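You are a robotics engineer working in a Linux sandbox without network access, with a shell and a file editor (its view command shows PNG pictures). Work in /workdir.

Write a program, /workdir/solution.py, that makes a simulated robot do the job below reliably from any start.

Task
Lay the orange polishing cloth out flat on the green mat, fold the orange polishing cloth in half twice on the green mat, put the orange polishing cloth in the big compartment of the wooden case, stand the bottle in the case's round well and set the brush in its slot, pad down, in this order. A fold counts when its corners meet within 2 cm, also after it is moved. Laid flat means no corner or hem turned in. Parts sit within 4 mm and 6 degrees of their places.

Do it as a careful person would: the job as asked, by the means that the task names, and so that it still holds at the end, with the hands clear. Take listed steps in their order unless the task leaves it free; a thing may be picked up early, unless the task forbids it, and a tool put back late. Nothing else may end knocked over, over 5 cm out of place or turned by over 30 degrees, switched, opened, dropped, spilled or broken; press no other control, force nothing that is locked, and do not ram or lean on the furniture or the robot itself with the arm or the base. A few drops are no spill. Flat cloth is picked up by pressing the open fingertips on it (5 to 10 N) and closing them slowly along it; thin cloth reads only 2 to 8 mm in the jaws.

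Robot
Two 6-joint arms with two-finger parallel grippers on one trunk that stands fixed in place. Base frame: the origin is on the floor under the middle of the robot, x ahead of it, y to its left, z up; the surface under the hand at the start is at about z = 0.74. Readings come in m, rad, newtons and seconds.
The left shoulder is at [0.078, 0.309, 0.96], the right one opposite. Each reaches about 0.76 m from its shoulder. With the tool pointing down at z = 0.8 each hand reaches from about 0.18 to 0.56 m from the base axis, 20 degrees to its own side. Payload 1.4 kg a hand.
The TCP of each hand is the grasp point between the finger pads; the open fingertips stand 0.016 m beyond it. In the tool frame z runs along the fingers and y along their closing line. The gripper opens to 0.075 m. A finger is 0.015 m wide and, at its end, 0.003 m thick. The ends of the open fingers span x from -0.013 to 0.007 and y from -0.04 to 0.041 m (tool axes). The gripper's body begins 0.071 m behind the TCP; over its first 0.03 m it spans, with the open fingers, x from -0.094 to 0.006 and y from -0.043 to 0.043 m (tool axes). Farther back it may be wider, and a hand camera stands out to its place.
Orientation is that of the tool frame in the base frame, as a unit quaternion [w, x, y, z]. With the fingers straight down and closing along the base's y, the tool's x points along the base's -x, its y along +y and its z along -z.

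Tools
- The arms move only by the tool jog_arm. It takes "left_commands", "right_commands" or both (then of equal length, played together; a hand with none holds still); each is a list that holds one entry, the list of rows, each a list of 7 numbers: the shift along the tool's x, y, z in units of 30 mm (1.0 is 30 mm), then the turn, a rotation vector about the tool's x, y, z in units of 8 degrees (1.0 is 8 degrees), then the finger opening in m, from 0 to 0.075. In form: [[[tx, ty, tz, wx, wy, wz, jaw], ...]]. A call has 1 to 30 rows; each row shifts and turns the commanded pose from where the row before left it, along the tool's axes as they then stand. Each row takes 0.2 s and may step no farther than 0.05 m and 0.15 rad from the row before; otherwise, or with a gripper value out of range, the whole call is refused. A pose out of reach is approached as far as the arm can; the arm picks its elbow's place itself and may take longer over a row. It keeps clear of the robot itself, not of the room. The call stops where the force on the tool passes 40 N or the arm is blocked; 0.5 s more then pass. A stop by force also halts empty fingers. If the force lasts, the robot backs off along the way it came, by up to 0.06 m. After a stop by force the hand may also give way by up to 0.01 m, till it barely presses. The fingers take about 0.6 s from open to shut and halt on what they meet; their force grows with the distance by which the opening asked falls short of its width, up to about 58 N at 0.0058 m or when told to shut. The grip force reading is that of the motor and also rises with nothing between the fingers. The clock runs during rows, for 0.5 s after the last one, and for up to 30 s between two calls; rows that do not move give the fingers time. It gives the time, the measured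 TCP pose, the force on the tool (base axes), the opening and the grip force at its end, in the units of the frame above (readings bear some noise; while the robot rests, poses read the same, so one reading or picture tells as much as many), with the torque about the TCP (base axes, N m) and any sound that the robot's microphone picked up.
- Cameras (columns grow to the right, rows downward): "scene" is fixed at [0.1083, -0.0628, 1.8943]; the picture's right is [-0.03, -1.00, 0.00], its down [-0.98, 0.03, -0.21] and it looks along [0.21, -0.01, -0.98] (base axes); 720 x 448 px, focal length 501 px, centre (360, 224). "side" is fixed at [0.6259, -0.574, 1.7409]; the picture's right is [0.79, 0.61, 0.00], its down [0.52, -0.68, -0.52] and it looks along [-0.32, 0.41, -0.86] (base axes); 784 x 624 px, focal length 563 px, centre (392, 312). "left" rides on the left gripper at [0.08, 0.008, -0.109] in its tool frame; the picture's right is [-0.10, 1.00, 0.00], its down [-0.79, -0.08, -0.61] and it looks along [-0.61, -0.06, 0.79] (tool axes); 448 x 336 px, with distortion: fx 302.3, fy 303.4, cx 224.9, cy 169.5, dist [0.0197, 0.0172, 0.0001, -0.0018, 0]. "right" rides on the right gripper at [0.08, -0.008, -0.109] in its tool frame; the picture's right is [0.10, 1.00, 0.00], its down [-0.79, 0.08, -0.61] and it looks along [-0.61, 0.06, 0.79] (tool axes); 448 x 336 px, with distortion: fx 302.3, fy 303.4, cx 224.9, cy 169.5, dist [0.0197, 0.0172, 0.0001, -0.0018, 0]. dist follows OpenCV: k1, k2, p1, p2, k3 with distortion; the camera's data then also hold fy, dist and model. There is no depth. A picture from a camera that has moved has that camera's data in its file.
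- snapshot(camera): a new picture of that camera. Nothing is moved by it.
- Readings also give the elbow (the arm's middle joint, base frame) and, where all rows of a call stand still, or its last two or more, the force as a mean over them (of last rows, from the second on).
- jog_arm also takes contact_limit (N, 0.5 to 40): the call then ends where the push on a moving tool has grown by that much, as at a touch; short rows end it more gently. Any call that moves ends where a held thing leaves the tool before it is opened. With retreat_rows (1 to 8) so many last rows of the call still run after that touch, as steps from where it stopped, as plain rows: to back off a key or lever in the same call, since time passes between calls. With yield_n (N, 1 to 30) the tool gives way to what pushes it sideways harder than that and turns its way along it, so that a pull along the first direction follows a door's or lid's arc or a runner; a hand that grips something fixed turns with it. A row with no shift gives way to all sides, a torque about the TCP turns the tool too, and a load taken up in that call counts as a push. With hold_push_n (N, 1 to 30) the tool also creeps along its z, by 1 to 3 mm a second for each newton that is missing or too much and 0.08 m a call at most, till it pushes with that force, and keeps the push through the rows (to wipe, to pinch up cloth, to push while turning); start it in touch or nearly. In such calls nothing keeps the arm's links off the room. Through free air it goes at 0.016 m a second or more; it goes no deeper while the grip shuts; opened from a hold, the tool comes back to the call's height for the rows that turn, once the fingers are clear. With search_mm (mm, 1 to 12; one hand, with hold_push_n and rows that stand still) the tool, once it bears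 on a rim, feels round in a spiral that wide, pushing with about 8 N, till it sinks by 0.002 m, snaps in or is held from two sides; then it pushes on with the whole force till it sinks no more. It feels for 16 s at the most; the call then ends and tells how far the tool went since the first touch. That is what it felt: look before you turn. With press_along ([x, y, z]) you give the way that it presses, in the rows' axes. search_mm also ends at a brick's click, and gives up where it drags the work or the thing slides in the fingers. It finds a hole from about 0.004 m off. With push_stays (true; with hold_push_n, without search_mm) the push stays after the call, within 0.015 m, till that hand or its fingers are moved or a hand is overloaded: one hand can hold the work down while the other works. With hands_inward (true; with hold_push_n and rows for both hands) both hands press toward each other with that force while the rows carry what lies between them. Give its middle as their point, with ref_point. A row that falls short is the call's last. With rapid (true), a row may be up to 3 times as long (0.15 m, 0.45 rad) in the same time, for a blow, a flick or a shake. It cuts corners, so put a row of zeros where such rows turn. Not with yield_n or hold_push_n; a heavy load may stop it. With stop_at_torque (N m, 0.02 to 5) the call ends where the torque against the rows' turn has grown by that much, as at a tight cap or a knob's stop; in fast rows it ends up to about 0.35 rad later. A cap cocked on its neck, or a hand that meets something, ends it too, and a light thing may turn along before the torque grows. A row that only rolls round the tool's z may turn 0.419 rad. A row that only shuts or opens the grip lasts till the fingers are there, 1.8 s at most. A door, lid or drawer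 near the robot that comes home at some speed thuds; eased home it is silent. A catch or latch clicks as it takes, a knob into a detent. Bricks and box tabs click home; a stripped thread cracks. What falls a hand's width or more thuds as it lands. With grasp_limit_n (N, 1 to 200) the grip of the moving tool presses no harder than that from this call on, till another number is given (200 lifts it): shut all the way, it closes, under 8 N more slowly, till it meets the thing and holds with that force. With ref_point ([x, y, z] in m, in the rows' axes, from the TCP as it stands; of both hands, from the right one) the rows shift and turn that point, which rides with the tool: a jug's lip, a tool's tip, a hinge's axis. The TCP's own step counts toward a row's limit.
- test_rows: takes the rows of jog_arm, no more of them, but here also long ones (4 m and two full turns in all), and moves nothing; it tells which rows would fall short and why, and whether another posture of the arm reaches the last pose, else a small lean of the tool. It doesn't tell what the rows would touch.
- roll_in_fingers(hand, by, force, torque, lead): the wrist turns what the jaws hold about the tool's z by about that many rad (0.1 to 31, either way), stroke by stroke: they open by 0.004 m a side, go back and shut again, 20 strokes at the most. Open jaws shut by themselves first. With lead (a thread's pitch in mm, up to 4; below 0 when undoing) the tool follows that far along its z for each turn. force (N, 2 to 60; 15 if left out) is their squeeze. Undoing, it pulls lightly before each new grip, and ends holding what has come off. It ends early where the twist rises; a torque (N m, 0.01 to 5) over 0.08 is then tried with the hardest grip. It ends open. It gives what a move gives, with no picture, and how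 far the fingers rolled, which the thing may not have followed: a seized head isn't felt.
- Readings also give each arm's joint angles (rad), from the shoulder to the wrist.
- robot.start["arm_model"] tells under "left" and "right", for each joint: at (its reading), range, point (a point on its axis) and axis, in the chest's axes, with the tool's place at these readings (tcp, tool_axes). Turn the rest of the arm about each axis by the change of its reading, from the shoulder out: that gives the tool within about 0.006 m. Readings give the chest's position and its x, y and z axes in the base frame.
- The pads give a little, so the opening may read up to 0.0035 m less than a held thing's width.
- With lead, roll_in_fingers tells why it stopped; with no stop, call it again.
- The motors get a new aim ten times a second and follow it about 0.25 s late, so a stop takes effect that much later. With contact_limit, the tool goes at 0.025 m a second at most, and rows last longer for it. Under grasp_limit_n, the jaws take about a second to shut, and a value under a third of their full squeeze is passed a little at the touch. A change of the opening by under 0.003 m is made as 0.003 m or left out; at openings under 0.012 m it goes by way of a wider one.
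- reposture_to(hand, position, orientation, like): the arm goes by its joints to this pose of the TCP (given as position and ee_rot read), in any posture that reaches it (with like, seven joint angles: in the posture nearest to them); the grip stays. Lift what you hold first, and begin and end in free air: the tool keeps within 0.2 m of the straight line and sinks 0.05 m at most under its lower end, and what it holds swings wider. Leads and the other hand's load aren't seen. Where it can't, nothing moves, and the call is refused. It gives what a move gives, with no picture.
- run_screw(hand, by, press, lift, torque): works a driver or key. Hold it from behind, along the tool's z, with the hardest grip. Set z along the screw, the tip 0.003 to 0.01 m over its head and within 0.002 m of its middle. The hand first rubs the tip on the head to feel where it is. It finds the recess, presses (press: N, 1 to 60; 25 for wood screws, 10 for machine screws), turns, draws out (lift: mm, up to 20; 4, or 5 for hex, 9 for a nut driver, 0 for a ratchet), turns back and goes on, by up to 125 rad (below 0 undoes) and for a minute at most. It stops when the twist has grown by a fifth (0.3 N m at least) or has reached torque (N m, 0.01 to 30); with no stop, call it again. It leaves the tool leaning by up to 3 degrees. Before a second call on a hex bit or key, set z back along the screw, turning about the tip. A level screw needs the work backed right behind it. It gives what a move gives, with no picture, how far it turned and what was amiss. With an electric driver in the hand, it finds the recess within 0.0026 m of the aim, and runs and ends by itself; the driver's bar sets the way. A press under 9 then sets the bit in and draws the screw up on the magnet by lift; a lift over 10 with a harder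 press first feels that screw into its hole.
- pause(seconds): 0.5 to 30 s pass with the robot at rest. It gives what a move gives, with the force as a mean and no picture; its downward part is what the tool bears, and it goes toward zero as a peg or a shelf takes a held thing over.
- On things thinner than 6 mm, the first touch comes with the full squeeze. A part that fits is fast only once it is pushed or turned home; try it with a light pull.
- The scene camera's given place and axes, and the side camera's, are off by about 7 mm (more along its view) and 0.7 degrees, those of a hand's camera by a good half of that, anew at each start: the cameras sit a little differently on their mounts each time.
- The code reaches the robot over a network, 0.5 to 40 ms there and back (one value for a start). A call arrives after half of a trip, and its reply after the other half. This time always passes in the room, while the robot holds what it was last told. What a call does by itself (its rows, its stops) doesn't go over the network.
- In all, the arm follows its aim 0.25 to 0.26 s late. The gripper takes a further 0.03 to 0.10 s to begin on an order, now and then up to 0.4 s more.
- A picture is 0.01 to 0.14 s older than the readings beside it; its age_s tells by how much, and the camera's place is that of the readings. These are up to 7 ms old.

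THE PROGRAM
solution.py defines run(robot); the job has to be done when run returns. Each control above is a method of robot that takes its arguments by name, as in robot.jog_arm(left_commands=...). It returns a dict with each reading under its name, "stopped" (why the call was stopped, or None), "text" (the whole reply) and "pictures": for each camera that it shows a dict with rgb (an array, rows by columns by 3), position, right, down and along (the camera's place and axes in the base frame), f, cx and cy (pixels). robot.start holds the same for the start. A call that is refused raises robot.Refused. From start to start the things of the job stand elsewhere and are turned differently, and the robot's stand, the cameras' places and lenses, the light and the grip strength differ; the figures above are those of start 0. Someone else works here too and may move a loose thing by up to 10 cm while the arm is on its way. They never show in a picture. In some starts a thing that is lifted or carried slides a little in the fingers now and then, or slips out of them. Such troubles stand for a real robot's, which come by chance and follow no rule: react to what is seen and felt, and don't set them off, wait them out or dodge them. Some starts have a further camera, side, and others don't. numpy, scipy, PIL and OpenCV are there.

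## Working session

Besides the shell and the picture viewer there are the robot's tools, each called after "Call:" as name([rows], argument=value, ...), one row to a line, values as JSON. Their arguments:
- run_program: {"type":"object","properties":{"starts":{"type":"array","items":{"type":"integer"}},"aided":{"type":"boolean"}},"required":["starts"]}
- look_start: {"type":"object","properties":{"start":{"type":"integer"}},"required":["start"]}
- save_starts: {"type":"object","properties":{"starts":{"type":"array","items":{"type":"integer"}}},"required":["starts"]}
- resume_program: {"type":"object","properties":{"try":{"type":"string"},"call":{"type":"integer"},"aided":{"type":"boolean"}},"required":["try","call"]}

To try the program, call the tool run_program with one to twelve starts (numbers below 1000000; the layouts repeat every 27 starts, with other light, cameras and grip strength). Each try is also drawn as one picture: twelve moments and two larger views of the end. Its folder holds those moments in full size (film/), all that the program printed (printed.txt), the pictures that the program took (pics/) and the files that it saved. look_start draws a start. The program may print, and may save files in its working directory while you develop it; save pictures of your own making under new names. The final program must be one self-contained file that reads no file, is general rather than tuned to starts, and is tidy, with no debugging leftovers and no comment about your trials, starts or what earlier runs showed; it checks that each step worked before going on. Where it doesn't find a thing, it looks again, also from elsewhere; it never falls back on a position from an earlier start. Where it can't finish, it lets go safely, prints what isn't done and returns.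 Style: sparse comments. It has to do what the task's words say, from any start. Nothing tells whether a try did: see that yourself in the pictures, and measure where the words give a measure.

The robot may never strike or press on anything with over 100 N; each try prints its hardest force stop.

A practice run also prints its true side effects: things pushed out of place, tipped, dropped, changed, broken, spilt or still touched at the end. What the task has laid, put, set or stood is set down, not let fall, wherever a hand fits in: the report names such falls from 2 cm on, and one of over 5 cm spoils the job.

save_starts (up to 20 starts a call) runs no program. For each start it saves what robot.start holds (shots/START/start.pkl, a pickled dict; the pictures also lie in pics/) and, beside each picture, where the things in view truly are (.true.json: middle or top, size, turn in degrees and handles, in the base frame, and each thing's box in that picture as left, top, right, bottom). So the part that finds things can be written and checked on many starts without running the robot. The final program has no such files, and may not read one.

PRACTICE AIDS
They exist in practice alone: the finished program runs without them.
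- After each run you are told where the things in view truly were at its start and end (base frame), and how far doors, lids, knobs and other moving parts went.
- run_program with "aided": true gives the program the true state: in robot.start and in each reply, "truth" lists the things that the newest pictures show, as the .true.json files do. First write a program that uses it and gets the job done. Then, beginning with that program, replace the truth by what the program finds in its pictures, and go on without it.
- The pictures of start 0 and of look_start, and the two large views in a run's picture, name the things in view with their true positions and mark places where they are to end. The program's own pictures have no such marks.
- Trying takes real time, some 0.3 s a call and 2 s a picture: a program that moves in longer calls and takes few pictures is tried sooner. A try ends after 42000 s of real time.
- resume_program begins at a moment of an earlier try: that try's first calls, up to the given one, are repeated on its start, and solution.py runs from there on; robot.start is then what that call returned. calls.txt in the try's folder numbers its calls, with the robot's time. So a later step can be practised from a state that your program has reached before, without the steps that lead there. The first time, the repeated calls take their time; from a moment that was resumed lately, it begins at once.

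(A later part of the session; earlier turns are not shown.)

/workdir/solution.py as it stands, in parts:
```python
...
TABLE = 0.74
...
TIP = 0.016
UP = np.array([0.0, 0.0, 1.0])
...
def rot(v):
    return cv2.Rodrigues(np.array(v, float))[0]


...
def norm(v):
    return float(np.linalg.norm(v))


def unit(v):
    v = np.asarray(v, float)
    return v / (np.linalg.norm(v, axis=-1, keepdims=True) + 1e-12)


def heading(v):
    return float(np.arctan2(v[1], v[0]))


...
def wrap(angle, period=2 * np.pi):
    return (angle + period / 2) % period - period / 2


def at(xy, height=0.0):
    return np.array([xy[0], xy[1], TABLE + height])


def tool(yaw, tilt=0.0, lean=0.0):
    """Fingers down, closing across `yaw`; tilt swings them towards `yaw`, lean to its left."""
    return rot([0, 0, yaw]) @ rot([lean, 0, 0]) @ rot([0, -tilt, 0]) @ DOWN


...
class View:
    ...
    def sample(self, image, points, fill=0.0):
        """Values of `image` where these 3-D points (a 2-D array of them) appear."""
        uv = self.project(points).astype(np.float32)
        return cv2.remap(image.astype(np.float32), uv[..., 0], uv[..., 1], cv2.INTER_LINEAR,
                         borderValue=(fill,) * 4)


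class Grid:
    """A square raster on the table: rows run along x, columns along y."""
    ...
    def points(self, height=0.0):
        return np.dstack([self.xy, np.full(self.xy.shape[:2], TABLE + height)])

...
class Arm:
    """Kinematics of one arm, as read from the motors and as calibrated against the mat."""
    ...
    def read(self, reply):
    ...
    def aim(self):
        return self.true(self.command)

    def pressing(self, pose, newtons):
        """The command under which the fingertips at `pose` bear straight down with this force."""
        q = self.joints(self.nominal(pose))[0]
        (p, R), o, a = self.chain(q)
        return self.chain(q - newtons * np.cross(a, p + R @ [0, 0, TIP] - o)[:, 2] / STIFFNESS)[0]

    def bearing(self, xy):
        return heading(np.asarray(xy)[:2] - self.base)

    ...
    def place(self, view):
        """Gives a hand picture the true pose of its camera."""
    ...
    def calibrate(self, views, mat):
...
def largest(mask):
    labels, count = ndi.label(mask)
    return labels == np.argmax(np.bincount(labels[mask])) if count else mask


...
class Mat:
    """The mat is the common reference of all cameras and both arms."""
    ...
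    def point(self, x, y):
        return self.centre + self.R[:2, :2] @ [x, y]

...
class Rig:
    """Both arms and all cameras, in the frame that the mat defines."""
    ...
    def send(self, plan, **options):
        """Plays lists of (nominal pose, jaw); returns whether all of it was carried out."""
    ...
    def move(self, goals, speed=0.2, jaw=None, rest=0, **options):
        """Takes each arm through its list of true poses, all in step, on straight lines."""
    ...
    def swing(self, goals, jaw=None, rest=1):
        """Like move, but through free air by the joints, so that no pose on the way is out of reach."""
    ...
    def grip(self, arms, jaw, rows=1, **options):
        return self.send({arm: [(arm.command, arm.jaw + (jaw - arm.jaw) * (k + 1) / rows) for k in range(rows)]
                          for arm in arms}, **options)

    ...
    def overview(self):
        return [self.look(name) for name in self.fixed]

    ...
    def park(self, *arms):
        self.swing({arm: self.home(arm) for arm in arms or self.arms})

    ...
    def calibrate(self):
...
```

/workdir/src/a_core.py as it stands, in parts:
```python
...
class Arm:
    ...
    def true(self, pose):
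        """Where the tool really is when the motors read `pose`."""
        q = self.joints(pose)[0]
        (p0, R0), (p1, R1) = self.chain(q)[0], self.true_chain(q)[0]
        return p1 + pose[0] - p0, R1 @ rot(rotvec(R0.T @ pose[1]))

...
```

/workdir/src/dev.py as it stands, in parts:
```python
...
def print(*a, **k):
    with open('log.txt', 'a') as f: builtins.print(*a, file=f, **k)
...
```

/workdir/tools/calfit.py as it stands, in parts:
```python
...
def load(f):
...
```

View /workdir/view/t.png

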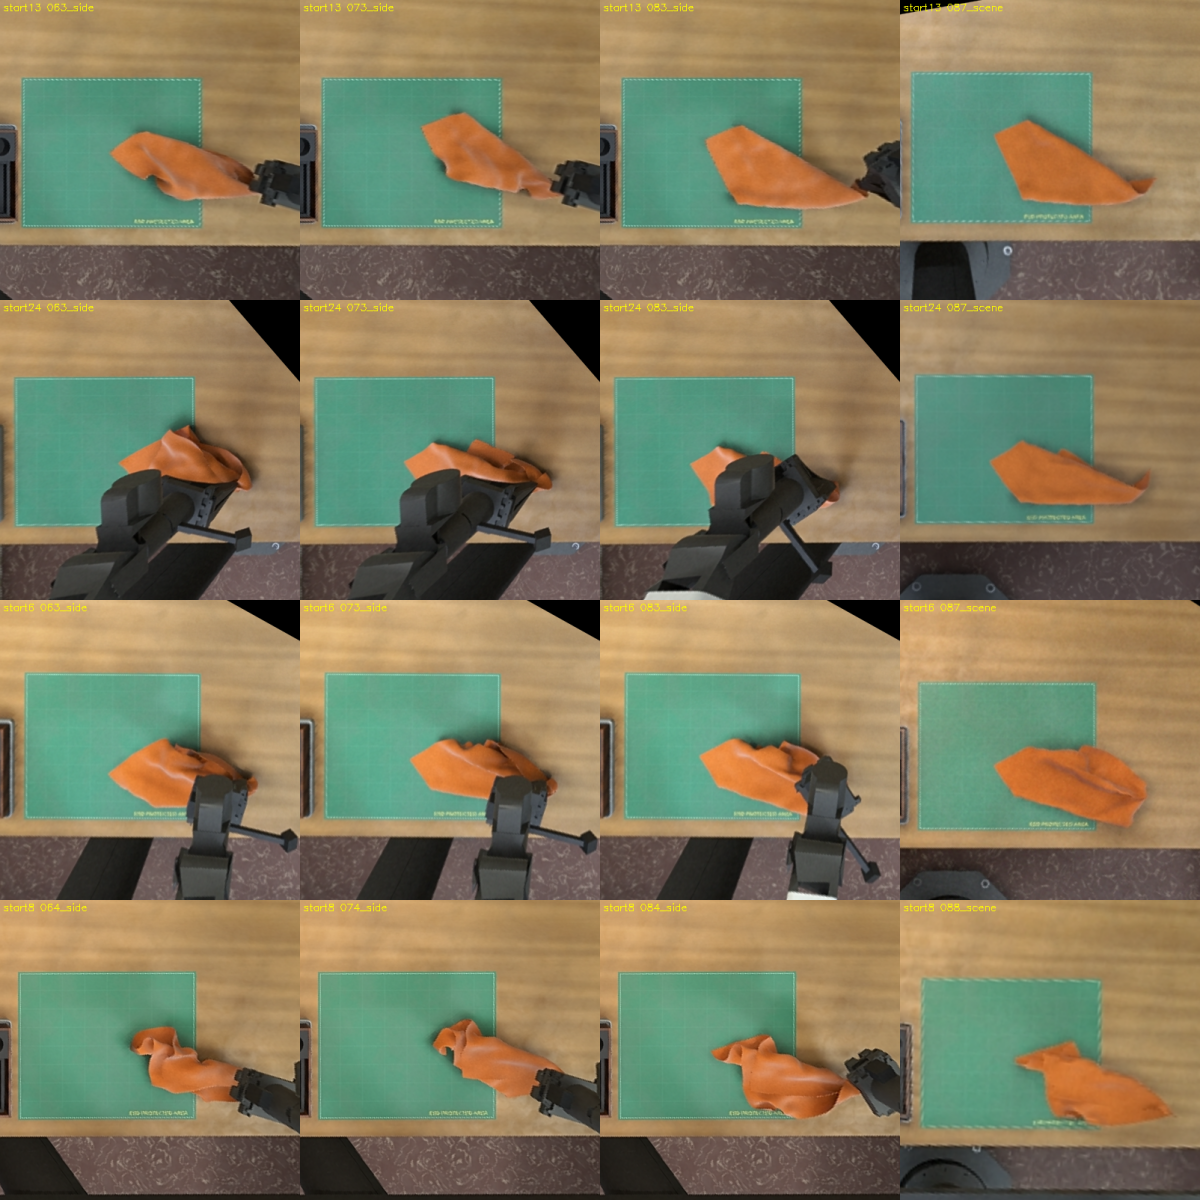

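```bash
cd /workdir && cat runs/008_start6/log.txt; cat runs/008_start13/log.txt; ls runs/008_start6/pics; cat shots/0/pics/000_scene.true.json | head -150 | tr -d ' \n' | cut -c1-3000
```

```text
[37 44s] cal open 0.30 [[-60, -201, 1], [1, -263, 1], [97, -335, 1], [-72, -337, 1]]
tilt 0.25
pushed [-0.001 -0.003  0.   ] [ 1.  -0.6  5.7] 1.5
closed [-0.003  0.001 -0.   ] [ 0.59 -0.03  6.47] 0.0018 59.1 3.1000000000000014
lifted [-0.001 -0.001  0.044] [ 0.05 -0.04 -0.67] 0.0018 58.7
[45 53s] pinched open 0.32 [[-69, -202, 1], [1, -262, 1], [96, -335, 55], [-72, -355, 1]]
[49 59s] hang open 0.12 [[-19, 62, 57], [56, 35, 161], [39, 80, 385], [65, 53, 155]]
[54 67s] laid open 0.43 [[-56, 7, 1], [7, -130, 1], [-50, -250, 25], [-3, -137, 1]]
[58 73s] hang open 0.13 [[-14, 60, 55], [57, 37, 161], [37, 78, 387], [62, 46, 158]]
[62 78s] laid open 0.43 [[-26, 5, 1], [2, -162, 1], [-50, -249, 28], [10, -177, 1]]
[66 84s] hang open 0.12 [[2, 78, 52], [48, 23, 158], [55, 67, 388], [61, 29, 157]]
[70 89s] laid open 0.49 [[-19, 26, 1], [-6, -157, 1], [-42, -260, 25], [-24, -179, 0]]
[75 94s] free open 0.52 [[-19, 27, 1], [-6, -157, 1], [-43, -264, 1], [-24, -179, 1]]
[37 47s] cal open 0.26 [[-70, -157, 1], [-23, -215, 1], [68, -315, 1], [-76, -314, 1]]
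tilt 0.0
pushed [0.001 0.001 0.   ] [ 2.8 -0.7  8.4] 1.5
closed [-0.     0.001  0.   ] [-1.05  0.28  5.68] 0.0017 52.1 3.0
lifted [0.    0.001 0.047] [ 0.79 -0.09 -0.5 ] 0.0017 52.0
[45 55s] pinched open 0.25 [[-68, -158, 1], [-23, -215, 1], [67, -314, 57], [-73, -319, 1]]
[49 61s] hang open 0.15 [[-32, 8, 54], [54, 69, 154], [35, 80, 394], [55, 76, 149]]
[54 69s] laid open 0.38 [[0, 5, 1], [-6, -143, 1], [-49, -248, 33], [-27, -173, 0]]
[58 75s] hang open 0.14 [[-16, 35, 46], [72, 55, 151], [37, 80, 391], [75, 76, 149]]
[62 81s] laid open 0.37 [[52, -18, 1], [-7, -123, 1], [-50, -249, 34], [20, -147, 1]]
[66 86s] hang open 0.13 [[-28, 43, 41], [64, 78, 155], [46, 67, 395], [63, 85, 144]]
[70 92s] laid open 0.45 [[26, 15, 4], [-16, -93, 1], [-41, -258, 32], [-22, -102, 1]]
[75 96s] free open 0.46 [[26, 15, 3], [-16, -93, 1], [-59, -309, 5], [-22, -102, 1]]
000_left.json
000_left.png
000_right.json
000_right.png
000_scene.json
000_scene.png
000_side.json
000_side.png
002_scene.json
002_scene.png
003_side.json
003_side.png
005_left.json
005_left.png
008_left.json
008_left.png
010_left.json
010_left.png
012_left.json
012_left.png
015_left.json
015_left.png
017_left.json
017_left.png
019_left.json
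019_left.png
022_left.json
022_left.png
026_right.json
026_right.png
028_right.json
028_right.png
030_right.json
030_right.png
032_right.json
032_right.png
035_right.json
035_right.png
037_right.json
037_right.png
039_right.json
039_right.png
042_right.json
042_right.png
044_scene.json
044_scene.png
047_right.json
047_right.png
052_right.json
052_right.png
056_scene.json
056_scene.png
057_side.json
057_side.png
061_right.json
061_right.png
062_scene.json
062_scene.png
063_side.json
063_side.png
067_scene.json
067_scene.png
068_side.json
068_side.png
071_right.json
071_right.png
072_scene.json
072_scene.png
073_side.json
073_side.png
077_scene.json
077_scene.png
078_side.json
078_side.png
081_right.json
081_right.png
082_scene.json
082_scene.png
083_side.json
083_side.png
087_scene.json
087_scene.png
088_side.json
088_side.png
{"time_s":0.0,"things":[{"name":"orangepolishingcloth","centre":[0.447,-0.444,0.756],"corners":[[0.484,-0.562,0.755],[0.53,-0.51,0.741],[0.454,-0.349,0.745],[0.411,-0.342,0.741]],"top_z":0.791,"own_corners":[[0.411,-0.342,0.741],[0.452,-0.416,0.741],[0.53,-0.51,0.741],[0.487,-0.414,0.741]],"lies_open":0.26,"box":[469,155,559,209]},{"name":"greenmat","top":[0.475,-0.155,0.74],"size":[0.36,0.3],"yaw":-90.0},{"name":"bigcompartmentofthewoodencase","top":[0.435,0.198,0.75],"size":[0.166,0.166],"yaw":-90.0},{"name":"cleanerbottle","centre":[0.5,0.435,0.789],"size":[0.034,0.034,0.098],"yaw":-43.0,"tilt":0,"foot_top_z":[0.74,0.838],"box":[122,163,151,188]},{"name":"recordbrush","centre":[0.399,0.332,0.76],"size":[0.03,0.096,0.03],"yaw":-81.0,"tilt":0,"foot_top_z":[0.745,0.775],"box":[173,196,194,240]},{"name":"cleaningjobtray","centre":[0.435,0.21,0.747],"size":[0.335,0.195,0.014],"yaw":-90.0,"tilt":0,"foot_top_z":[0.74,0.754],"box":[164,160,309,246]},{"name":"woodencase","centre":[0.435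,0.168,0.758],"size":[0.236,0.176,0.026],"yaw":-90.0,"tilt":0,"foot_top_z":[0.745,0.771],"box":[201,162,306,240]}]}
```

```bash
cd /workdir && sed -n '1,6p;34,48p' runs/008_start6/calls.txt | cut -c1-200; ls runs/008_start6; python3 - <<'E'
import json
s=set()
for i in range(27):
    t={x['name']:x for x in json.load(open(f'shots/{i}/pics/000_scene.true.json'))['things']}
    m=t['green mat']['top']; c=t['orange polishing cloth']
    print(i,m[:2],[round(c['centre'][k]-m[k],2) for k in (0,1)],c['top_z'],c['lies_open'],end=' | ' if i%2==0 else '\n')
E
```

```text
1 2.2 s jog_arm
2 2.2 s snapshot
3 2.2 s snapshot
4 6.7 s jog_arm
5 6.7 s snapshot
6 8.5 s jog_arm
34 39.0 s snapshot
35 40.8 s jog_arm
36 40.8 s snapshot
37 44.3 s jog_arm
38 44.3 s snapshot
39 46.6 s jog_arm
40 47.8 s jog_arm
41 47.8 s snapshot
42 49.3 s jog_arm
43 50.9 s jog_arm
44 52.6 s jog_arm
45 52.6 s snapshot
46 55.2 s jog_arm
47 58.7 s jog_arm
48 58.7 s snapshot
calls.txt
film
film.png
log.txt
pics
printed.txt
solution.py
0 [0.475, -0.155] [-0.03, -0.29] 0.791 0.26 | 1 [0.525, -0.155] [-0.03, -0.31] 0.793 0.27
2 [0.525, -0.005] [-0.02, -0.23] 0.793 0.23 | 3 [0.525, -0.155] [0.02, -0.31] 0.797 0.24
4 [0.475, -0.155] [-0.1, -0.33] 0.792 0.24 | 5 [0.475, 0.045] [-0.01, -0.3] 0.793 0.23
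6 [0.475, -0.105] [-0.01, -0.29] 0.791 0.3 | 7 [0.525, -0.155] [-0.06, -0.34] 0.788 0.36
8 [0.425, -0.055] [0.04, -0.33] 0.789 0.35 | 9 [0.525, -0.105] [-0.05, -0.27] 0.789 0.3
10 [0.475, -0.105] [-0.0, -0.34] 0.796 0.27 | 11 [0.475, -0.105] [-0.06, -0.42] 0.77 0.15
12 [0.475, -0.005] [-0.06, -0.27] 0.793 0.25 | 13 [0.475, -0.105] [-0.03, -0.27] 0.795 0.26
14 [0.525, -0.055] [-0.06, -0.25] 0.794 0.24 | 15 [0.475, -0.055] [-0.04, -0.33] 0.8 0.3
16 [0.425, -0.105] [0.0, -0.35] 0.79 0.26 | 17 [0.525, -0.055] [0.01, -0.35] 0.792 0.28
18 [0.525, -0.105] [0.01, -0.34] 0.798 0.23 | 19 [0.475, -0.155] [-0.05, -0.34] 0.792 0.23
20 [0.425, -0.005] [0.01, -0.39] 0.787 0.21 | 21 [0.575, -0.055] [-0.08, -0.27] 0.791 0.26
22 [0.525, -0.055] [-0.05, -0.37] 0.79 0.2 | 23 [0.525, -0.105] [0.02, -0.28] 0.8 0.28
24 [0.475, -0.055] [0.01, -0.29] 0.788 0.34 | 25 [0.475, -0.105] [-0.08, -0.34] 0.785 0.29
26 [0.525, -0.155] [-0.04, -0.38] 0.797 0.2 | 
```

```bash
cd /workdir && cat > src/b_hands.py <<'E'


# ---------------------------------------------------------------- handling cloth

HULL = np.array([[0.115, 0.03, -0.085], [0.115, -0.03, -0.085], [-0.094, 0.043, -0.071],
                 [-0.094, -0.043, -0.071], [0.006, 0.043, -0.071], [0.006, -0.043, -0.071]])


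def lowest(R):
    return np.array([0.0056 * np.clip(-R[2, 0] * 8, -1, 1), 0, TIP])


def tipped(xy, height, R):
    """The pose that puts the fingertips at this place."""
    return at(xy, height) - R @ lowest(R), R


def tip(arm):
    p, R = arm.pose
    return p + R @ lowest(R) - at([0, 0])


def clearance(pose):
    return (pose[0][2] + HULL @ pose[1][2]).min() - TABLE


def reach(arm, xy, height, yaw, spare=0.12):
    """Fingertips at this place, leaning outward and turned from `yaw` no more than needed."""
    out = arm.bearing(xy)
    yaw = out + np.clip(wrap(yaw - out), -1.8, 1.8)
    axis = np.array([np.sin(out), -np.cos(out), 0])
    best = None
    for tilt in np.r_[np.arange(0, 1.45, 0.04), np.arange(-0.04, -0.6, -0.04)]:
        pose = tipped(xy, height, rot(tilt * axis) @ tool(yaw))
        if clearance(pose) < 0.008:
            continue
        margin = arm.margin(pose)
        if margin > spare:
            return pose
        if best is None or margin > best[0]:
            best = margin, pose
    return best[1]


def pinch_tool(arm, xy, yaw):
    """An orientation near `yaw` that sets both fingertips on the table, or None."""
    out = arm.bearing(xy)
    for turn in sorted(np.arange(-1.5, 1.51, 0.1), key=abs):
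        for tilt in np.arange(0, 0.66, 0.05):
            R = tool(yaw + turn, tilt * np.sign(np.cos(yaw + turn - out)))
            if min(arm.margin(tipped(xy, h, R)) for h in (0, 0.04)) > 0.12:
                return R
    return None


def pinch(rig, places, gap=0.036, push=6.0, above=0.07):
    """Each arm presses its open fingertips on the cloth at its (xy, orientation) and shuts them."""
    rig.swing({arm: reach(arm, xy, above, facing(R)) for arm, (xy, R) in places.items()}, jaw=gap, rest=0)
    rig.move({arm: [tipped(xy, 0.035, R), tipped(xy, 0.008, R)] for arm, (xy, R) in places.items()}, speed=0.12)
    rig.send({arm: [(arm.pressing(tipped(xy, 0, R), f), gap) for f in np.linspace(0, push, 5)]
              for arm, (xy, R) in places.items()})
    rig.grip(list(places), 0)
    rig.move({arm: tipped(xy, 0.02, R) for arm, (xy, R) in places.items()}, speed=0.1)
    return all(arm.width > 0.0007 for arm in places)


def facing(R):
    """The yaw of an orientation, whatever its lean."""
    axis = np.cross(R[:, 2], -UP)
    upright = rot(unit(axis) * np.arctan2(norm(axis), -R[2, 2])) @ R
    return heading(-upright[:, 0])


def carry(rig, paths, speed=0.2, **options):
    """Takes fingertips through waypoints (x, y, height, yaw)."""
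    last = {}
    for arm in paths:
        p, R = arm.aim
        last[arm] = np.r_[p + R @ lowest(R) - at([0, 0]), facing(R)]
    goals = {arm: [] for arm in paths}
    for i in range(max(len(path) for path in paths.values())):
        ends = {arm: np.array(path[min(i, len(path) - 1)], float) for arm, path in paths.items()}
        for arm, end in ends.items():
            for w in (last[arm], end):
                w[3] = arm.bearing(w) + np.clip(wrap(w[3] - arm.bearing(w)), -1.8, 1.8)
        count = max(max(norm(ends[a][:3] - last[a][:3]) / (0.2 * speed), abs(ends[a][3] - last[a][3]) / 0.11)
                    for a in paths)
        count = max(1, int(np.ceil(count)))
        for arm in paths:
            for k in range(count):
                w = last[arm] + (ends[arm] - last[arm]) * (k + 1) / count
                goals[arm].append(reach(arm, w[:2], w[2], w[3]))
        last = ends
    return rig.move(goals, speed=0.21, **options)


def let_go(rig, arms, gap=0.03):
    rig.grip(arms, gap)
    carry(rig, {arm: [[*tip(arm)[:2], tip(arm)[2] + 0.07, facing(arm.aim[1])]] for arm in arms}, speed=0.15)
E
cat > src/dev.py <<'E'


# ---- DEV
import pickle, base64, time as _time
np.set_printoptions(precision=3, suppress=True, linewidth=170)
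import builtins
def print(*a, **k):
    with open('log.txt', 'a') as f: builtins.print(*a, file=f, **k)
class Spy:
    def __init__(s, robot):
        s.r = robot; s.start = robot.start; s.Refused = robot.Refused; s.truth = {}; s.n = 0; s.t = 0
        s.note(robot.start)
    def note(s, r):
        for x in r.get('truth', []): s.truth[x['name']] = x
        s.t = r.get('time', s.t)
    def __getattr__(s, k):
        def f(**kw):
            r = getattr(s.r, k)(**kw); s.n += 1; s.note(r)
            if k == 'jog_arm':
                for l in r['text'].split('\n'):
                    if 'out of reach' in l: print('   !', s.n, l[:170])
                if r['stopped'] and 'contact_limit' not in kw: print('   ! stopped', s.n, r['stopped'])
            return r
        return f
def tru(rig, P):
    P = np.array(P, float); m = np.array(rig.robot.truth['green mat']['top'])
    P[..., :2] = (P[..., :2] - m[:2]) @ rig.mat.R[:2, :2].T + rig.mat.centre
    return P
def own(rig): return tru(rig, rig.robot.truth['orange polishing cloth']['own_corners'])
def mm(v): return np.round(np.asarray(v) * 1000).astype(int).tolist()
_states = {}
def checkpoint(rig, **extra):
    _states[rig.robot.n] = dict(mat=(rig.mat.centre, rig.mat.yaw), fixed=rig.fixed, extra=extra, truth=dict(rig.robot.truth),
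        arms=[(a.error, a.command, a.jaw) for a in rig.arms])
    pickle.dump(_states, open('state.pkl', 'wb'))
def say(rig, what, **extra):
    checkpoint(rig, **extra)
    t = rig.robot.truth.get('orange polishing cloth')
    if t is None: print('[%d %.0fs] %s' % (rig.robot.n, rig.robot.t, what)); return
    print('[%d %.0fs] %s open %.2f top %d' % (rig.robot.n, rig.robot.t, what, t['lies_open'], 1000 * (t['top_z'] - TABLE)),
          str(mm(own(rig) - at(rig.mat.centre))).replace(' ', ''), 'w', mm([a.width * 10 for a in rig.arms]))
def begin(robot):
    rig = Rig(Spy(robot))
    if RESUME:
        n, s = pickle.loads(base64.b64decode(RESUME))
        rig.mat = Mat(*s['mat']); rig.fixed = s['fixed']; rig.robot.n = n
        rig.robot.truth = {**s['truth'], **rig.robot.truth}
        for a, (e, c, j) in zip(rig.arms, s['arms']): a.error, a.command, a.jaw = e, c, j
        rig.extra = s['extra']
    else:
        rig.calibrate(); say(rig, 'cal')
    return rig
E
cat > tools/build.py <<'E'
import sys,pickle,base64,glob
# build.py part part ... [@run:n]
res='None';parts=[]
for a in sys.argv[1:]:
    if a[0]=='@':
        d,n=a[1:].split(':');n=int(n)
        res=repr(base64.b64encode(pickle.dumps((n,pickle.load(open(f'/workdir/runs/{d}/state.pkl','rb'))[n]))))
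    else: parts.append(a)
s=''.join(open(f'/workdir/src/{p}.py').read() for p in parts)
if 'dev' in parts: s+='\nRESUME = '+res+'\n'
compile(s,'solution.py','exec')
open('/workdir/solution.py','w').write(s)
E
cat > src/exp4.py <<'E'
def orange(rgb):
    im = cv2.GaussianBlur(rgb.astype(np.float32), (0, 0), 0.8)
    return (im[..., 0] - im[..., 1]) / (im.sum(2) + 10) > 0.2
def sil(rig, views=None):
    g = Grid(rig.mat.point(0, -0.1), 0.45, 0.002)
    v = (views or rig.overview())[0]
    return g, v.sample(orange(v.rgb), g.points(0.002)) > 0.5
def inward(g, m, c, r=0.03):
    k = m & (np.linalg.norm(g.xy - c[:2], axis=2) < r)
    return unit(g.xy[k].mean(0) - c[:2])
def near_yaw(arm, xy, yaw, want=None):
    want = arm.bearing(xy) if want is None else want
    return want + wrap(yaw - want, np.pi)
def take(rig, arm, xy, yaw):
    R = pinch_tool(arm, xy, yaw)
    ok = pinch(rig, {arm: (xy, R)})
    print('   pinch', arm.side, mm(xy - rig.mat.centre), 'yaw %.2f->%.2f' % (yaw, facing(R)), ok, arm.width)
    return facing(R)
def run(robot):
    rig = begin(robot); M = rig.mat.point
    Rr, Ll = rig.right, rig.left
    g, m = sil(rig)
    c = own(rig)[2]; b = inward(g, m, c); xy = c[:2] + b * 0.022
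    take(rig, Rr, xy, near_yaw(Rr, xy, heading(b)))
    say(rig, 'A')
    x0 = min(0.0, 0.46 - rig.mat.centre[0])
    yc = 0.0 - rig.mat.centre[1]; yc = np.clip(yc, -0.05, 0.03)
    carry(rig, {Rr: [[*M(x0, -0.25), 0.3, 0.3], [*M(x0, yc + 0.19), 0.36, np.pi / 2]]}, rest=3)
    carry(rig, {Rr: [[*M(x0, yc - 0.19), 0.02, np.pi / 2]]}, speed=0.15)
    g, m = sil(rig); say(rig, 'kite')
    C = own(rig)[0]
    cont = max(cv2.findContours(largest(m).astype(np.uint8), cv2.RETR_EXTERNAL, cv2.CHAIN_APPROX_NONE)[0], key=len)[:, 0, ::-1]
    pts = g.xy[cont[:, 0], cont[:, 1]]
    d = np.linalg.norm(pts - C[:2], axis=1)
    ring = pts[np.abs(d - 0.085) < 0.003]
    P = ring[np.argmin(ring[:, 0])]
    b = inward(g, m, P); P = P + b * 0.018
    span = norm(P - tip(Rr)[:2])
    yl = take(rig, Ll, P, near_yaw(Ll, P, heading(tip(Rr)[:2] - P)))
    say(rig, 'P span %.3f' % span)
    xs = -0.16
    def both(x, h, span, yl, yr, y=yc):
        return {Ll: [[*M(x, y + span / 2), h, yl]], Rr: [[*M(x, y - span / 2), h, yr]]}
    carry(rig, both(xs + 0.06, 0.26, span, -np.pi / 2, np.pi / 2), rest=3)
    rig.overview(); say(rig, 'hang2')
    for k in range(3):
        carry(rig, both(xs + 0.06, 0.26, span + 0.01 * k, -np.pi / 2, np.pi / 2), rest=2)
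        print('   span cmd %.3f is %.3f' % (span + 0.01 * k, norm(tip(Ll) - tip(Rr))), Ll.force, Rr.force, Ll.width, Rr.width)
    rig.overview(); say(rig, 'taut')
    carry(rig, both(xs, 0.23, span, -np.pi / 2, np.pi / 2))
    carry(rig, both(xs + 0.25, 0.02, span, -np.pi / 2, np.pi / 2), speed=0.15)
    rig.overview(); say(rig, 'laid2')
    let_go(rig, [Ll, Rr]); rig.park()
    g, m = sil(rig); say(rig, 'free2')
E
python3 tools/build.py a_core b_hands dev exp4 && python3 - <<'E'
import sys,pickle,time
sys.path.insert(0,'/workdir')
import solution as S, numpy as np
d=pickle.load(open('/workdir/shots/0/start.pkl','rb'))
a=S.Arm('left',d)
t=time.time()
for xy,h,y in [((0.6,0.0),0.02,-1.57),((0.3,0.1),0.26,-1.57),((0.66,0.11),0.01,0)]:
    p=S.reach(a,np.array(xy),h,y);print(p[0],np.degrees(np.arccos(-p[1][2,2])),a.margin(p),S.facing(p[1]),S.clearance(p))
print(time.time()-t)
E
```

```text
[ 0.593 -0.002  0.775] 27.50197416627952 0.16919973366469887 -1.5699999999999998 0.07291263949480253
[0.299 0.099 1.016] 4.583662361046547 0.1279989209566077 -1.57 0.34389386565541646
[0.656 0.113 0.766] 34.37746770784939 0.15732219358455346 -1.4425472859921547e-17 0.02935532291552634
0.020609140396118164
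```

Call:
run_program(starts=[6,8,13,24,9,15], aided=true)

```text
start 6: the program ran to its end; ended at 83 s after 70 calls; force stops 0; side effects: none; picture: runs/009_start6/film.png
truly, at the start (base frame, m): orange polishing cloth middle [0.467, -0.399, 0.757], its own corners [[0.415, -0.306, 0.741], [0.476, -0.368, 0.741], [0.572, -0.44, 0.741], [0.403, -0.442, 0.741]], 30% lying open; green mat top [0.475, -0.105, 0.74], turned -90.0 degrees; big compartment of the wooden case top [0.435, 0.248, 0.75], turned -90.0 degrees; cleaner bottle middle [0.499, 0.487, 0.789], turned 25.0 degrees; record brush middle [0.399, 0.382, 0.76], turned -81.0 degrees; cleaning job tray middle [0.435, 0.26, 0.747], turned -90.0 degrees; wooden case middle [0.435, 0.218, 0.758], turned -90.0 degrees
truly, at the end (base frame, m): orange polishing cloth middle [0.441, -0.141, 0.749], its own corners [[0.455, 0.03, 0.741], [0.501, -0.11, 0.741], [0.462, -0.291, 0.741], [0.465, -0.17, 0.741]], 36% lying open; green mat top [0.475, -0.105, 0.74], turned -90.0 degrees; big compartment of the wooden case top [0.435, 0.248, 0.75], turned -90.0 degrees; cleaner bottle middle [0.499, 0.487, 0.789], turned 25.0 degrees; record brush middle [0.399, 0.382, 0.76], turned -81.0 degrees; cleaning job tray middle [0.435, 0.26, 0.747], turned -90.0 degrees; wooden case middle [0.435, 0.218, 0.758], turned -90.0 degrees; channel one fader middle [0.434, -0.747, 0.789], slid to 0.0 (shut 0.0, open 0.07); channel two fader middle [0.431, -0.778, 0.789], slid to 0.008 (shut 0.0, open 0.07)
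truly, parts that move: channel one fader slides from 0 (shut) to 70 (open) mm: 0 at the start, 0 to 0 on the way, 0 at the end; channel two fader slides from 0 (shut) to 70 (open) mm: 8 at the start, 8 to 8 on the way, 8 at the end; channel three fader slides from 0 (shut) to 70 (open) mm: 4 at the start, 4 to 4 on the way, 4 at the end; channel four fader slides from 0 (shut) to 70 (open) mm: 0 at the start, 0 to 0 on the way, 0 at the end; channel five fader slides from 0 (shut) to 70 (open) mm: 8 at the start, 8 to 8 on the way, 8 at the end

start 8: the program crashed; ended at 75 s after 51 calls; force stops 0; side effects: care cloth is still touched; picture: runs/009_start8/film.png
truly, at the start (base frame, m): orange polishing cloth middle [0.462, -0.385, 0.754], its own corners [[0.44, -0.281, 0.741], [0.469, -0.356, 0.741], [0.56, -0.476, 0.741], [0.374, -0.395, 0.741]], 35% lying open; green mat top [0.425, -0.055, 0.74], turned -90.0 degrees; big compartment of the wooden case top [0.385, 0.298, 0.75], turned -90.0 degrees; cleaner bottle middle [0.453, 0.543, 0.789], turned -13.0 degrees; record brush middle [0.349, 0.432, 0.76], turned -81.0 degrees; cleaning job tray middle [0.385, 0.31, 0.747], turned -90.0 degrees; wooden case middle [0.385, 0.268, 0.758], turned -90.0 degrees
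truly, at the end (base frame, m): orange polishing cloth middle [0.428, -0.105, 0.751], its own corners [[0.373, 0.043, 0.741], [0.457, -0.04, 0.763], [0.426, -0.192, 0.766], [0.488, -0.051, 0.767]], 36% lying open; green mat top [0.425, -0.055, 0.74], turned -90.0 degrees; big compartment of the wooden case top [0.385, 0.298, 0.75], turned -90.0 degrees; cleaner bottle middle [0.453, 0.543, 0.789], turned -13.0 degrees; record brush middle [0.349, 0.432, 0.76], turned -81.0 degrees; wooden case middle [0.385, 0.268, 0.758], turned -90.0 degrees; cleaning job tray middle [0.385, 0.31, 0.747], turned -90.0 degrees
truly, parts that move: channel one fader slides from 0 (shut) to 70 (open) mm: 0 at the start, 0 to 0 on the way, 0 at the end; channel two fader slides from 0 (shut) to 70 (open) mm: 8 at the start, 8 to 8 on the way, 8 at the end; channel three fader slides from 0 (shut) to 70 (open) mm: 4 at the start, 4 to 4 on the way, 4 at the end; channel four fader slides from 0 (shut) to 70 (open) mm: 0 at the start, 0 to 0 on the way, 0 at the end; channel five fader slides from 0 (shut) to 70 (open) mm: 8 at the start, 8 to 8 on the way, 8 at the end; channel six fader slides from 0 (shut) to 70 (open) mm: 4 at the start, 4 to 4 on the way, 4 at the end; mixer effect knob turns from -135 (shut) to 135 (open) degrees: 10 at the start, 10 to 10 on the way, 10 at the end
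Traceback (most recent call last):
  File "solution.py", line 722, in run
    yl = take(rig, Ll, P, near_yaw(Ll, P, heading(tip(Rr)[:2] - P)))
  File "solution.py", line 699, in take
    ok = pinch(rig, {arm: (xy, R)})
  File "solution.py", line 592, in pinch
    rig.send({arm: [(arm.pressing(tipped(xy, 0, R), f), gap) for f in np.linspace(0, push, 5)]
    ~~~~~~~~^^^^^^^^^^^^^^^^^^^^^^^^^^^^^^^^^^^^^^^^^^^^^^^^^^^^^^^^^^^^^^^^^^^^^^^^^^^^^^^^^^
  File "solution.py", line 434, in send
    self.reply = reply = self.robot.jog_arm(**commands, **options)
                         ~~~~~~~~~~~~~~~~~~^^^^^^^^^^^^^^^^^^^^^^^
  File "solution.py", line 649, in f
    r = getattr(s.r, k)(**kw); s.n += 1; s.note(r)
Refused: row 1 steps farther than a row can; nothing moved

start 13: the program crashed; ended at 70 s after 51 calls; force stops 0; side effects: care cloth is still touched; picture: runs/009_start13/film.png
truly, at the start (base frame, m): orange polishing cloth middle [0.448, -0.372, 0.758], its own corners [[0.405, -0.262, 0.741], [0.452, -0.32, 0.741], [0.543, -0.42, 0.741], [0.399, -0.419, 0.741]], 26% lying open; green mat top [0.475, -0.105, 0.74], turned -90.0 degrees; big compartment of the wooden case top [0.435, 0.248, 0.75], turned -90.0 degrees; cleaner bottle middle [0.532, 0.465, 0.789], turned -112.0 degrees; record brush middle [0.399, 0.382, 0.76], turned -81.0 degrees; cleaning job tray middle [0.435, 0.26, 0.747], turned -90.0 degrees; wooden case middle [0.435, 0.218, 0.758], turned -90.0 degrees
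truly, at the end (base frame, m): orange polishing cloth middle [0.459, -0.165, 0.75], its own corners [[0.436, -0.007, 0.742], [0.461, -0.118, 0.741], [0.461, -0.242, 0.775], [0.488, -0.147, 0.741]], 33% lying open; green mat top [0.475, -0.105, 0.74], turned -90.0 degrees; big compartment of the wooden case top [0.435, 0.248, 0.75], turned -90.0 degrees; cleaner bottle middle [0.532, 0.465, 0.789], turned -112.0 degrees; record brush middle [0.399, 0.382, 0.76], turned -81.0 degrees; wooden case middle [0.435, 0.218, 0.758], turned -90.0 degrees; cleaning job tray middle [0.435, 0.26, 0.747], turned -90.0 degrees
truly, parts that move: channel one fader slides from 0 (shut) to 70 (open) mm: 0 at the start, 0 to 0 on the way, 0 at the end; channel two fader slides from 0 (shut) to 70 (open) mm: 8 at the start, 8 to 8 on the way, 8 at the end; channel three fader slides from 0 (shut) to 70 (open) mm: 4 at the start, 4 to 4 on the way, 4 at the end; channel four fader slides from 0 (shut) to 70 (open) mm: 0 at the start, 0 to 0 on the way, 0 at the end
Traceback (most recent call last):
  File "solution.py", line 722, in run
    yl = take(rig, Ll, P, near_yaw(Ll, P, heading(tip(Rr)[:2] - P)))
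  File "solution.py", line 699, in take
    ok = pinch(rig, {arm: (xy, R)})
  File "solution.py", line 592, in pinch
    rig.send({arm: [(arm.pressing(tipped(xy, 0, R), f), gap) for f in np.linspace(0, push, 5)]
    ~~~~~~~~^^^^^^^^^^^^^^^^^^^^^^^^^^^^^^^^^^^^^^^^^^^^^^^^^^^^^^^^^^^^^^^^^^^^^^^^^^^^^^^^^^
  File "solution.py", line 434, in send
    self.reply = reply = self.robot.jog_arm(**commands, **options)
                         ~~~~~~~~~~~~~~~~~~^^^^^^^^^^^^^^^^^^^^^^^
  File "solution.py", line 649, in f
    r = getattr(s.r, k)(**kw); s.n += 1; s.note(r)
Refused: row 1 steps farther than a row can; nothing moved

start 24: the program crashed; ended at 73 s after 51 calls; force stops 0; side effects: care cloth is still touched; picture: runs/009_start24/film.png
truly, at the start (base frame, m): orange polishing cloth middle [0.482, -0.344, 0.755], its own corners [[0.504, -0.234, 0.741], [0.519, -0.321, 0.741], [0.544, -0.427, 0.741], [0.425, -0.367, 0.742]], 34% lying open; green mat top [0.475, -0.055, 0.74], turned -90.0 degrees; big compartment of the wooden case top [0.435, 0.298, 0.75], turned -90.0 degrees; cleaner bottle middle [0.498, 0.512, 0.789], turned -99.0 degrees; record brush middle [0.399, 0.432, 0.76], turned -81.0 degrees; cleaning job tray middle [0.435, 0.31, 0.747], turned -90.0 degrees; wooden case middle [0.435, 0.268, 0.758], turned -90.0 degrees
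truly, at the end (base frame, m): orange polishing cloth middle [0.453, -0.108, 0.748], its own corners [[0.426, 0.054, 0.741], [0.408, -0.051, 0.755], [0.462, -0.193, 0.773], [0.537, -0.059, 0.753]], 47% lying open; green mat top [0.475, -0.055, 0.74], turned -90.0 degrees; big compartment of the wooden case top [0.435, 0.298, 0.75], turned -90.0 degrees; cleaner bottle middle [0.498, 0.512, 0.789], turned -99.0 degrees; record brush middle [0.399, 0.432, 0.76], turned -81.0 degrees; wooden case middle [0.435, 0.268, 0.758], turned -90.0 degrees; cleaning job tray middle [0.435, 0.31, 0.747], turned -90.0 degrees
truly, parts that move: channel one fader slides from 0 (shut) to 70 (open) mm: 0 at the start, 0 to 0 on the way, 0 at the end; channel two fader slides from 0 (shut) to 70 (open) mm: 8 at the start, 8 to 8 on the way, 8 at the end; channel three fader slides from 0 (shut) to 70 (open) mm: 4 at the start, 4 to 4 on the way, 4 at the end; channel four fader slides from 0 (shut) to 70 (open) mm: 0 at the start, 0 to 0 on the way, 0 at the end; channel five fader slides from 0 (shut) to 70 (open) mm: 8 at the start, 8 to 8 on the way, 8 at the end; channel six fader slides from 0 (shut) to 70 (open) mm: 4 at the start, 4 to 4 on the way, 4 at the end
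Traceback (most recent call last):
  File "solution.py", line 722, in run
    yl = take(rig, Ll, P, near_yaw(Ll, P, heading(tip(Rr)[:2] - P)))
  File "solution.py", line 699, in take
    ok = pinch(rig, {arm: (xy, R)})
  File "solution.py", line 592, in pinch
    rig.send({arm: [(arm.pressing(tipped(xy, 0, R), f), gap) for f in np.linspace(0, push, 5)]
    ~~~~~~~~^^^^^^^^^^^^^^^^^^^^^^^^^^^^^^^^^^^^^^^^^^^^^^^^^^^^^^^^^^^^^^^^^^^^^^^^^^^^^^^^^^
  File "solution.py", line 434, in send
    self.reply = reply = self.robot.jog_arm(**commands, **options)
                         ~~~~~~~~~~~~~~~~~~^^^^^^^^^^^^^^^^^^^^^^^
  File "solution.py", line 649, in f
    r = getattr(s.r, k)(**kw); s.n += 1; s.note(r)
Refused: row 1 steps farther than a row can; nothing moved

start 9: the program crashed; ended at 71 s after 51 calls; force stops 0; side effects: care cloth is still touched; picture: runs/009_start9/film.png
truly, at the start (base frame, m): orange polishing cloth middle [0.479, -0.374, 0.756], its own corners [[0.497, -0.263, 0.741], [0.505, -0.345, 0.741], [0.541, -0.465, 0.741], [0.406, -0.353, 0.741]], 30% lying open; green mat top [0.525, -0.105, 0.74], turned -90.0 degrees; big compartment of the wooden case top [0.485, 0.248, 0.75], turned -90.0 degrees; cleaner bottle middle [0.486, 0.496, 0.789], turned -94.0 degrees; record brush middle [0.449, 0.382, 0.76], turned -81.0 degrees; cleaning job tray middle [0.485, 0.26, 0.747], turned -90.0 degrees; wooden case middle [0.485, 0.218, 0.758], turned -90.0 degrees
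truly, at the end (base frame, m): orange polishing cloth middle [0.475, -0.163, 0.753], its own corners [[0.417, -0.035, 0.742], [0.501, -0.124, 0.741], [0.475, -0.238, 0.773], [0.497, -0.124, 0.748]], 35% lying open; green mat top [0.525, -0.105, 0.74], turned -90.0 degrees; big compartment of the wooden case top [0.485, 0.248, 0.75], turned -90.0 degrees; cleaner bottle middle [0.486, 0.496, 0.789], turned -94.0 degrees; record brush middle [0.449, 0.382, 0.76], turned -81.0 degrees; wooden case middle [0.485, 0.218, 0.758], turned -90.0 degrees; cleaning job tray middle [0.485, 0.26, 0.747], turned -90.0 degrees
truly, parts that move: channel one fader slides from 0 (shut) to 70 (open) mm: 0 at the start, 0 to 0 on the way, 0 at the end; channel two fader slides from 0 (shut) to 70 (open) mm: 8 at the start, 8 to 8 on the way, 8 at the end; channel three fader slides from 0 (shut) to 70 (open) mm: 4 at the start, 4 to 4 on the way, 4 at the end; channel four fader slides from 0 (shut) to 70 (open) mm: 0 at the start, 0 to 0 on the way, 0 at the end; channel five fader slides from 0 (shut) to 70 (open) mm: 8 at the start, 8 to 8 on the way, 8 at the end; channel six fader slides from 0 (shut) to 70 (open) mm: 4 at the start, 4 to 4 on the way, 4 at the end
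Traceback (most recent call last):
  File "solution.py", line 722, in run
    yl = take(rig, Ll, P, near_yaw(Ll, P, heading(tip(Rr)[:2] - P)))
  File "solution.py", line 699, in take
    ok = pinch(rig, {arm: (xy, R)})
  File "solution.py", line 592, in pinch
    rig.send({arm: [(arm.pressing(tipped(xy, 0, R), f), gap) for f in np.linspace(0, push, 5)]
    ~~~~~~~~^^^^^^^^^^^^^^^^^^^^^^^^^^^^^^^^^^^^^^^^^^^^^^^^^^^^^^^^^^^^^^^^^^^^^^^^^^^^^^^^^^
  File "solution.py", line 434, in send
    self.reply = reply = self.robot.jog_arm(**commands, **options)
                         ~~~~~~~~~~~~~~~~~~^^^^^^^^^^^^^^^^^^^^^^^
  File "solution.py", line 649, in f
    r = getattr(s.r, k)(**kw); s.n += 1; s.note(r)
Refused: row 1 steps farther than a row can; nothing moved

start 15: the program crashed; ended at 69 s after 51 calls; force stops 0; side effects: care cloth is still touched; picture: runs/009_start15/film.png
truly, at the start (base frame, m): orange polishing cloth middle [0.437, -0.38, 0.757], its own corners [[0.376, -0.292, 0.741], [0.431, -0.354, 0.741], [0.557, -0.431, 0.741], [0.37, -0.407, 0.741]], 30% lying open; green mat top [0.475, -0.055, 0.74], turned -90.0 degrees; big compartment of the wooden case top [0.435, 0.298, 0.75], turned -90.0 degrees; cleaner bottle middle [0.525, 0.545, 0.789], turned 158.0 degrees; record brush middle [0.399, 0.432, 0.76], turned -81.0 degrees; cleaning job tray middle [0.435, 0.31, 0.747], turned -90.0 degrees; wooden case middle [0.435, 0.268, 0.758], turned -90.0 degrees
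truly, at the end (base frame, m): orange polishing cloth middle [0.442, -0.098, 0.753], its own corners [[0.482, 0.072, 0.748], [0.453, -0.067, 0.754], [0.465, -0.197, 0.772], [0.474, -0.112, 0.741]], 27% lying open; green mat top [0.475, -0.055, 0.74], turned -90.0 degrees; big compartment of the wooden case top [0.435, 0.298, 0.75], turned -90.0 degrees; cleaner bottle middle [0.525, 0.545, 0.789], turned 158.0 degrees; record brush middle [0.399, 0.432, 0.76], turned -81.0 degrees; wooden case middle [0.435, 0.268, 0.758], turned -90.0 degrees; cleaning job tray middle [0.435, 0.31, 0.747], turned -90.0 degrees
truly, parts that move: channel one fader slides from 0 (shut) to 70 (open) mm: 0 at the start, 0 to 0 on the way, 0 at the end; channel two fader slides from 0 (shut) to 70 (open) mm: 8 at the start, 8 to 8 on the way, 8 at the end; channel three fader slides from 0 (shut) to 70 (open) mm: 4 at the start, 4 to 4 on the way, 4 at the end; channel four fader slides from 0 (shut) to 70 (open) mm: 0 at the start, 0 to 0 on the way, 0 at the end; channel five fader slides from 0 (shut) to 70 (open) mm: 8 at the start, 8 to 8 on the way, 8 at the end; channel six fader slides from 0 (shut) to 70 (open) mm: 4 at the start, 4 to 4 on the way, 4 at the end
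Traceback (most recent call last):
  File "solution.py", line 722, in run
    yl = take(rig, Ll, P, near_yaw(Ll, P, heading(tip(Rr)[:2] - P)))
  File "solution.py", line 699, in take
    ok = pinch(rig, {arm: (xy, R)})
  File "solution.py", line 592, in pinch
    rig.send({arm: [(arm.pressing(tipped(xy, 0, R), f), gap) for f in np.linspace(0, push, 5)]
    ~~~~~~~~^^^^^^^^^^^^^^^^^^^^^^^^^^^^^^^^^^^^^^^^^^^^^^^^^^^^^^^^^^^^^^^^^^^^^^^^^^^^^^^^^^
  File "solution.py", line 434, in send
    self.reply = reply = self.robot.jog_arm(**commands, **options)
                         ~~~~~~~~~~~~~~~~~~^^^^^^^^^^^^^^^^^^^^^^^
  File "solution.py", line 649, in f
    r = getattr(s.r, k)(**kw); s.n += 1; s.note(r)
Refused: row 1 steps farther than a row can; nothing moved
```

```bash
cd /workdir && tail -n 12 runs/009_start{6,13,9}/log.txt | cut -c1-260; ls runs/009_start13/pics | tail -8
```

```text
==> runs/009_start6/log.txt <==
   span cmd 0.207 is 0.198 [ 0.7 -0.8  0.7] [ 0.4 -0.4  0.1] 0.0023 0.0018
   ! 59 left hand out of reach, approached as far as the arm can: row 1 (row 1: the arm would meet the other arm; short by 0.036 m and 0.07 rad)
   ! 59 right hand out of reach, approached as far as the arm can: row 1 (row 1: the arm would meet the other arm; short by 0.035 m and 0.0 rad)
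   ! stopped 59 stopped in row 1 (left hand): the arm was blocked (arm near the other arm); the commanded pose is now the measured one
   span cmd 0.217 is 0.199 [-0.1 -0.1 -0.4] [-0.1 -0.9 -0.8] 0.0023 0.0018
[61 75s] taut open 0.27 top 75 [[-46,112,63],[23,-5,1],[-24,-131,60],[-8,-68,1]] w [23, 18]
   ! 62 left hand out of reach, approached as far as the arm can: row 1 (row 1: the arm would meet the other arm; short by 0.029 m and 0.07 rad)
   ! 62 right hand out of reach, approached as far as the arm can: row 1 (row 1: the arm would meet the other arm; short by 0.03 m and 0.0 rad)
   ! stopped 62 stopped in row 1 (left hand): the arm was blocked (arm near the other arm); the commanded pose is now the measured one
   ! 63 right hand out of reach, approached as far as the arm can: row 1 (row 1: the arm would meet the other arm; short by 0.018 m and 0.017 rad)
[65 77s] laid2 open 0.26 top 72 [[-17,122,56],[25,-5,1],[-16,-129,61],[-10,-66,1]] w [23, 18]
[70 83s] free2 open 0.36 top 36 [[-20,135,1],[26,-5,1],[-13,-186,1],[-10,-65,1]] w [304, 296]

==> runs/009_start13/log.txt <==
[37 47s] cal open 0.26 top 55 [[-70,-157,1],[-23,-215,1],[68,-315,1],[-76,-314,1]] w [749, 749]
   pinch right [47, -323] yaw 0.35->0.35 True 0.0017
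[44 54s] A open 0.25 top 51 [[-67,-158,1],[-23,-215,1],[66,-314,26],[-76,-314,1]] w [749, 17]
[48 65s] kite open 0.33 top 35 [[-39,98,2],[-14,-13,1],[-14,-137,35],[13,-42,1]] w [749, 17]
   ! 49 left hand out of reach, approached as far as the arm can: row 19 (row 19: the arm would meet the other arm; short by 0.041 m and 0.105 rad)
   ! 50 left hand out of reach, approached as far as the arm can: row 1 (row 1: the arm would meet the other arm; short by 0.018 m and 0.07 rad)

==> runs/009_start9/log.txt <==
[37 44s] cal open 0.30 top 49 [[-29,-158,1],[-22,-240,1],[13,-360,1],[-121,-247,1]] w [751, 751]
   pinch right [-8, -356] yaw -0.17->-0.17 True 0.002
[44 56s] A open 0.28 top 48 [[-29,-158,1],[-22,-240,1],[9,-358,26],[-121,-247,1]] w [751, 20]
[48 66s] kite open 0.35 top 41 [[-107,71,2],[-24,-19,1],[-51,-133,33],[-29,-19,8]] w [751, 20]
   ! 49 left hand out of reach, approached as far as the arm can: row 17 (row 17: the arm would meet the other arm; short by 0.034 m and 0.07 rad)
   ! 50 left hand out of reach, approached as far as the arm can: row 1 (row 1: the arm would meet the other arm; short by 0.015 m and 0.052 rad)
044_scene.json
044_scene.png
045_side.json
045_side.png
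055_scene.json
055_scene.png
056_side.json
056_side.png
```

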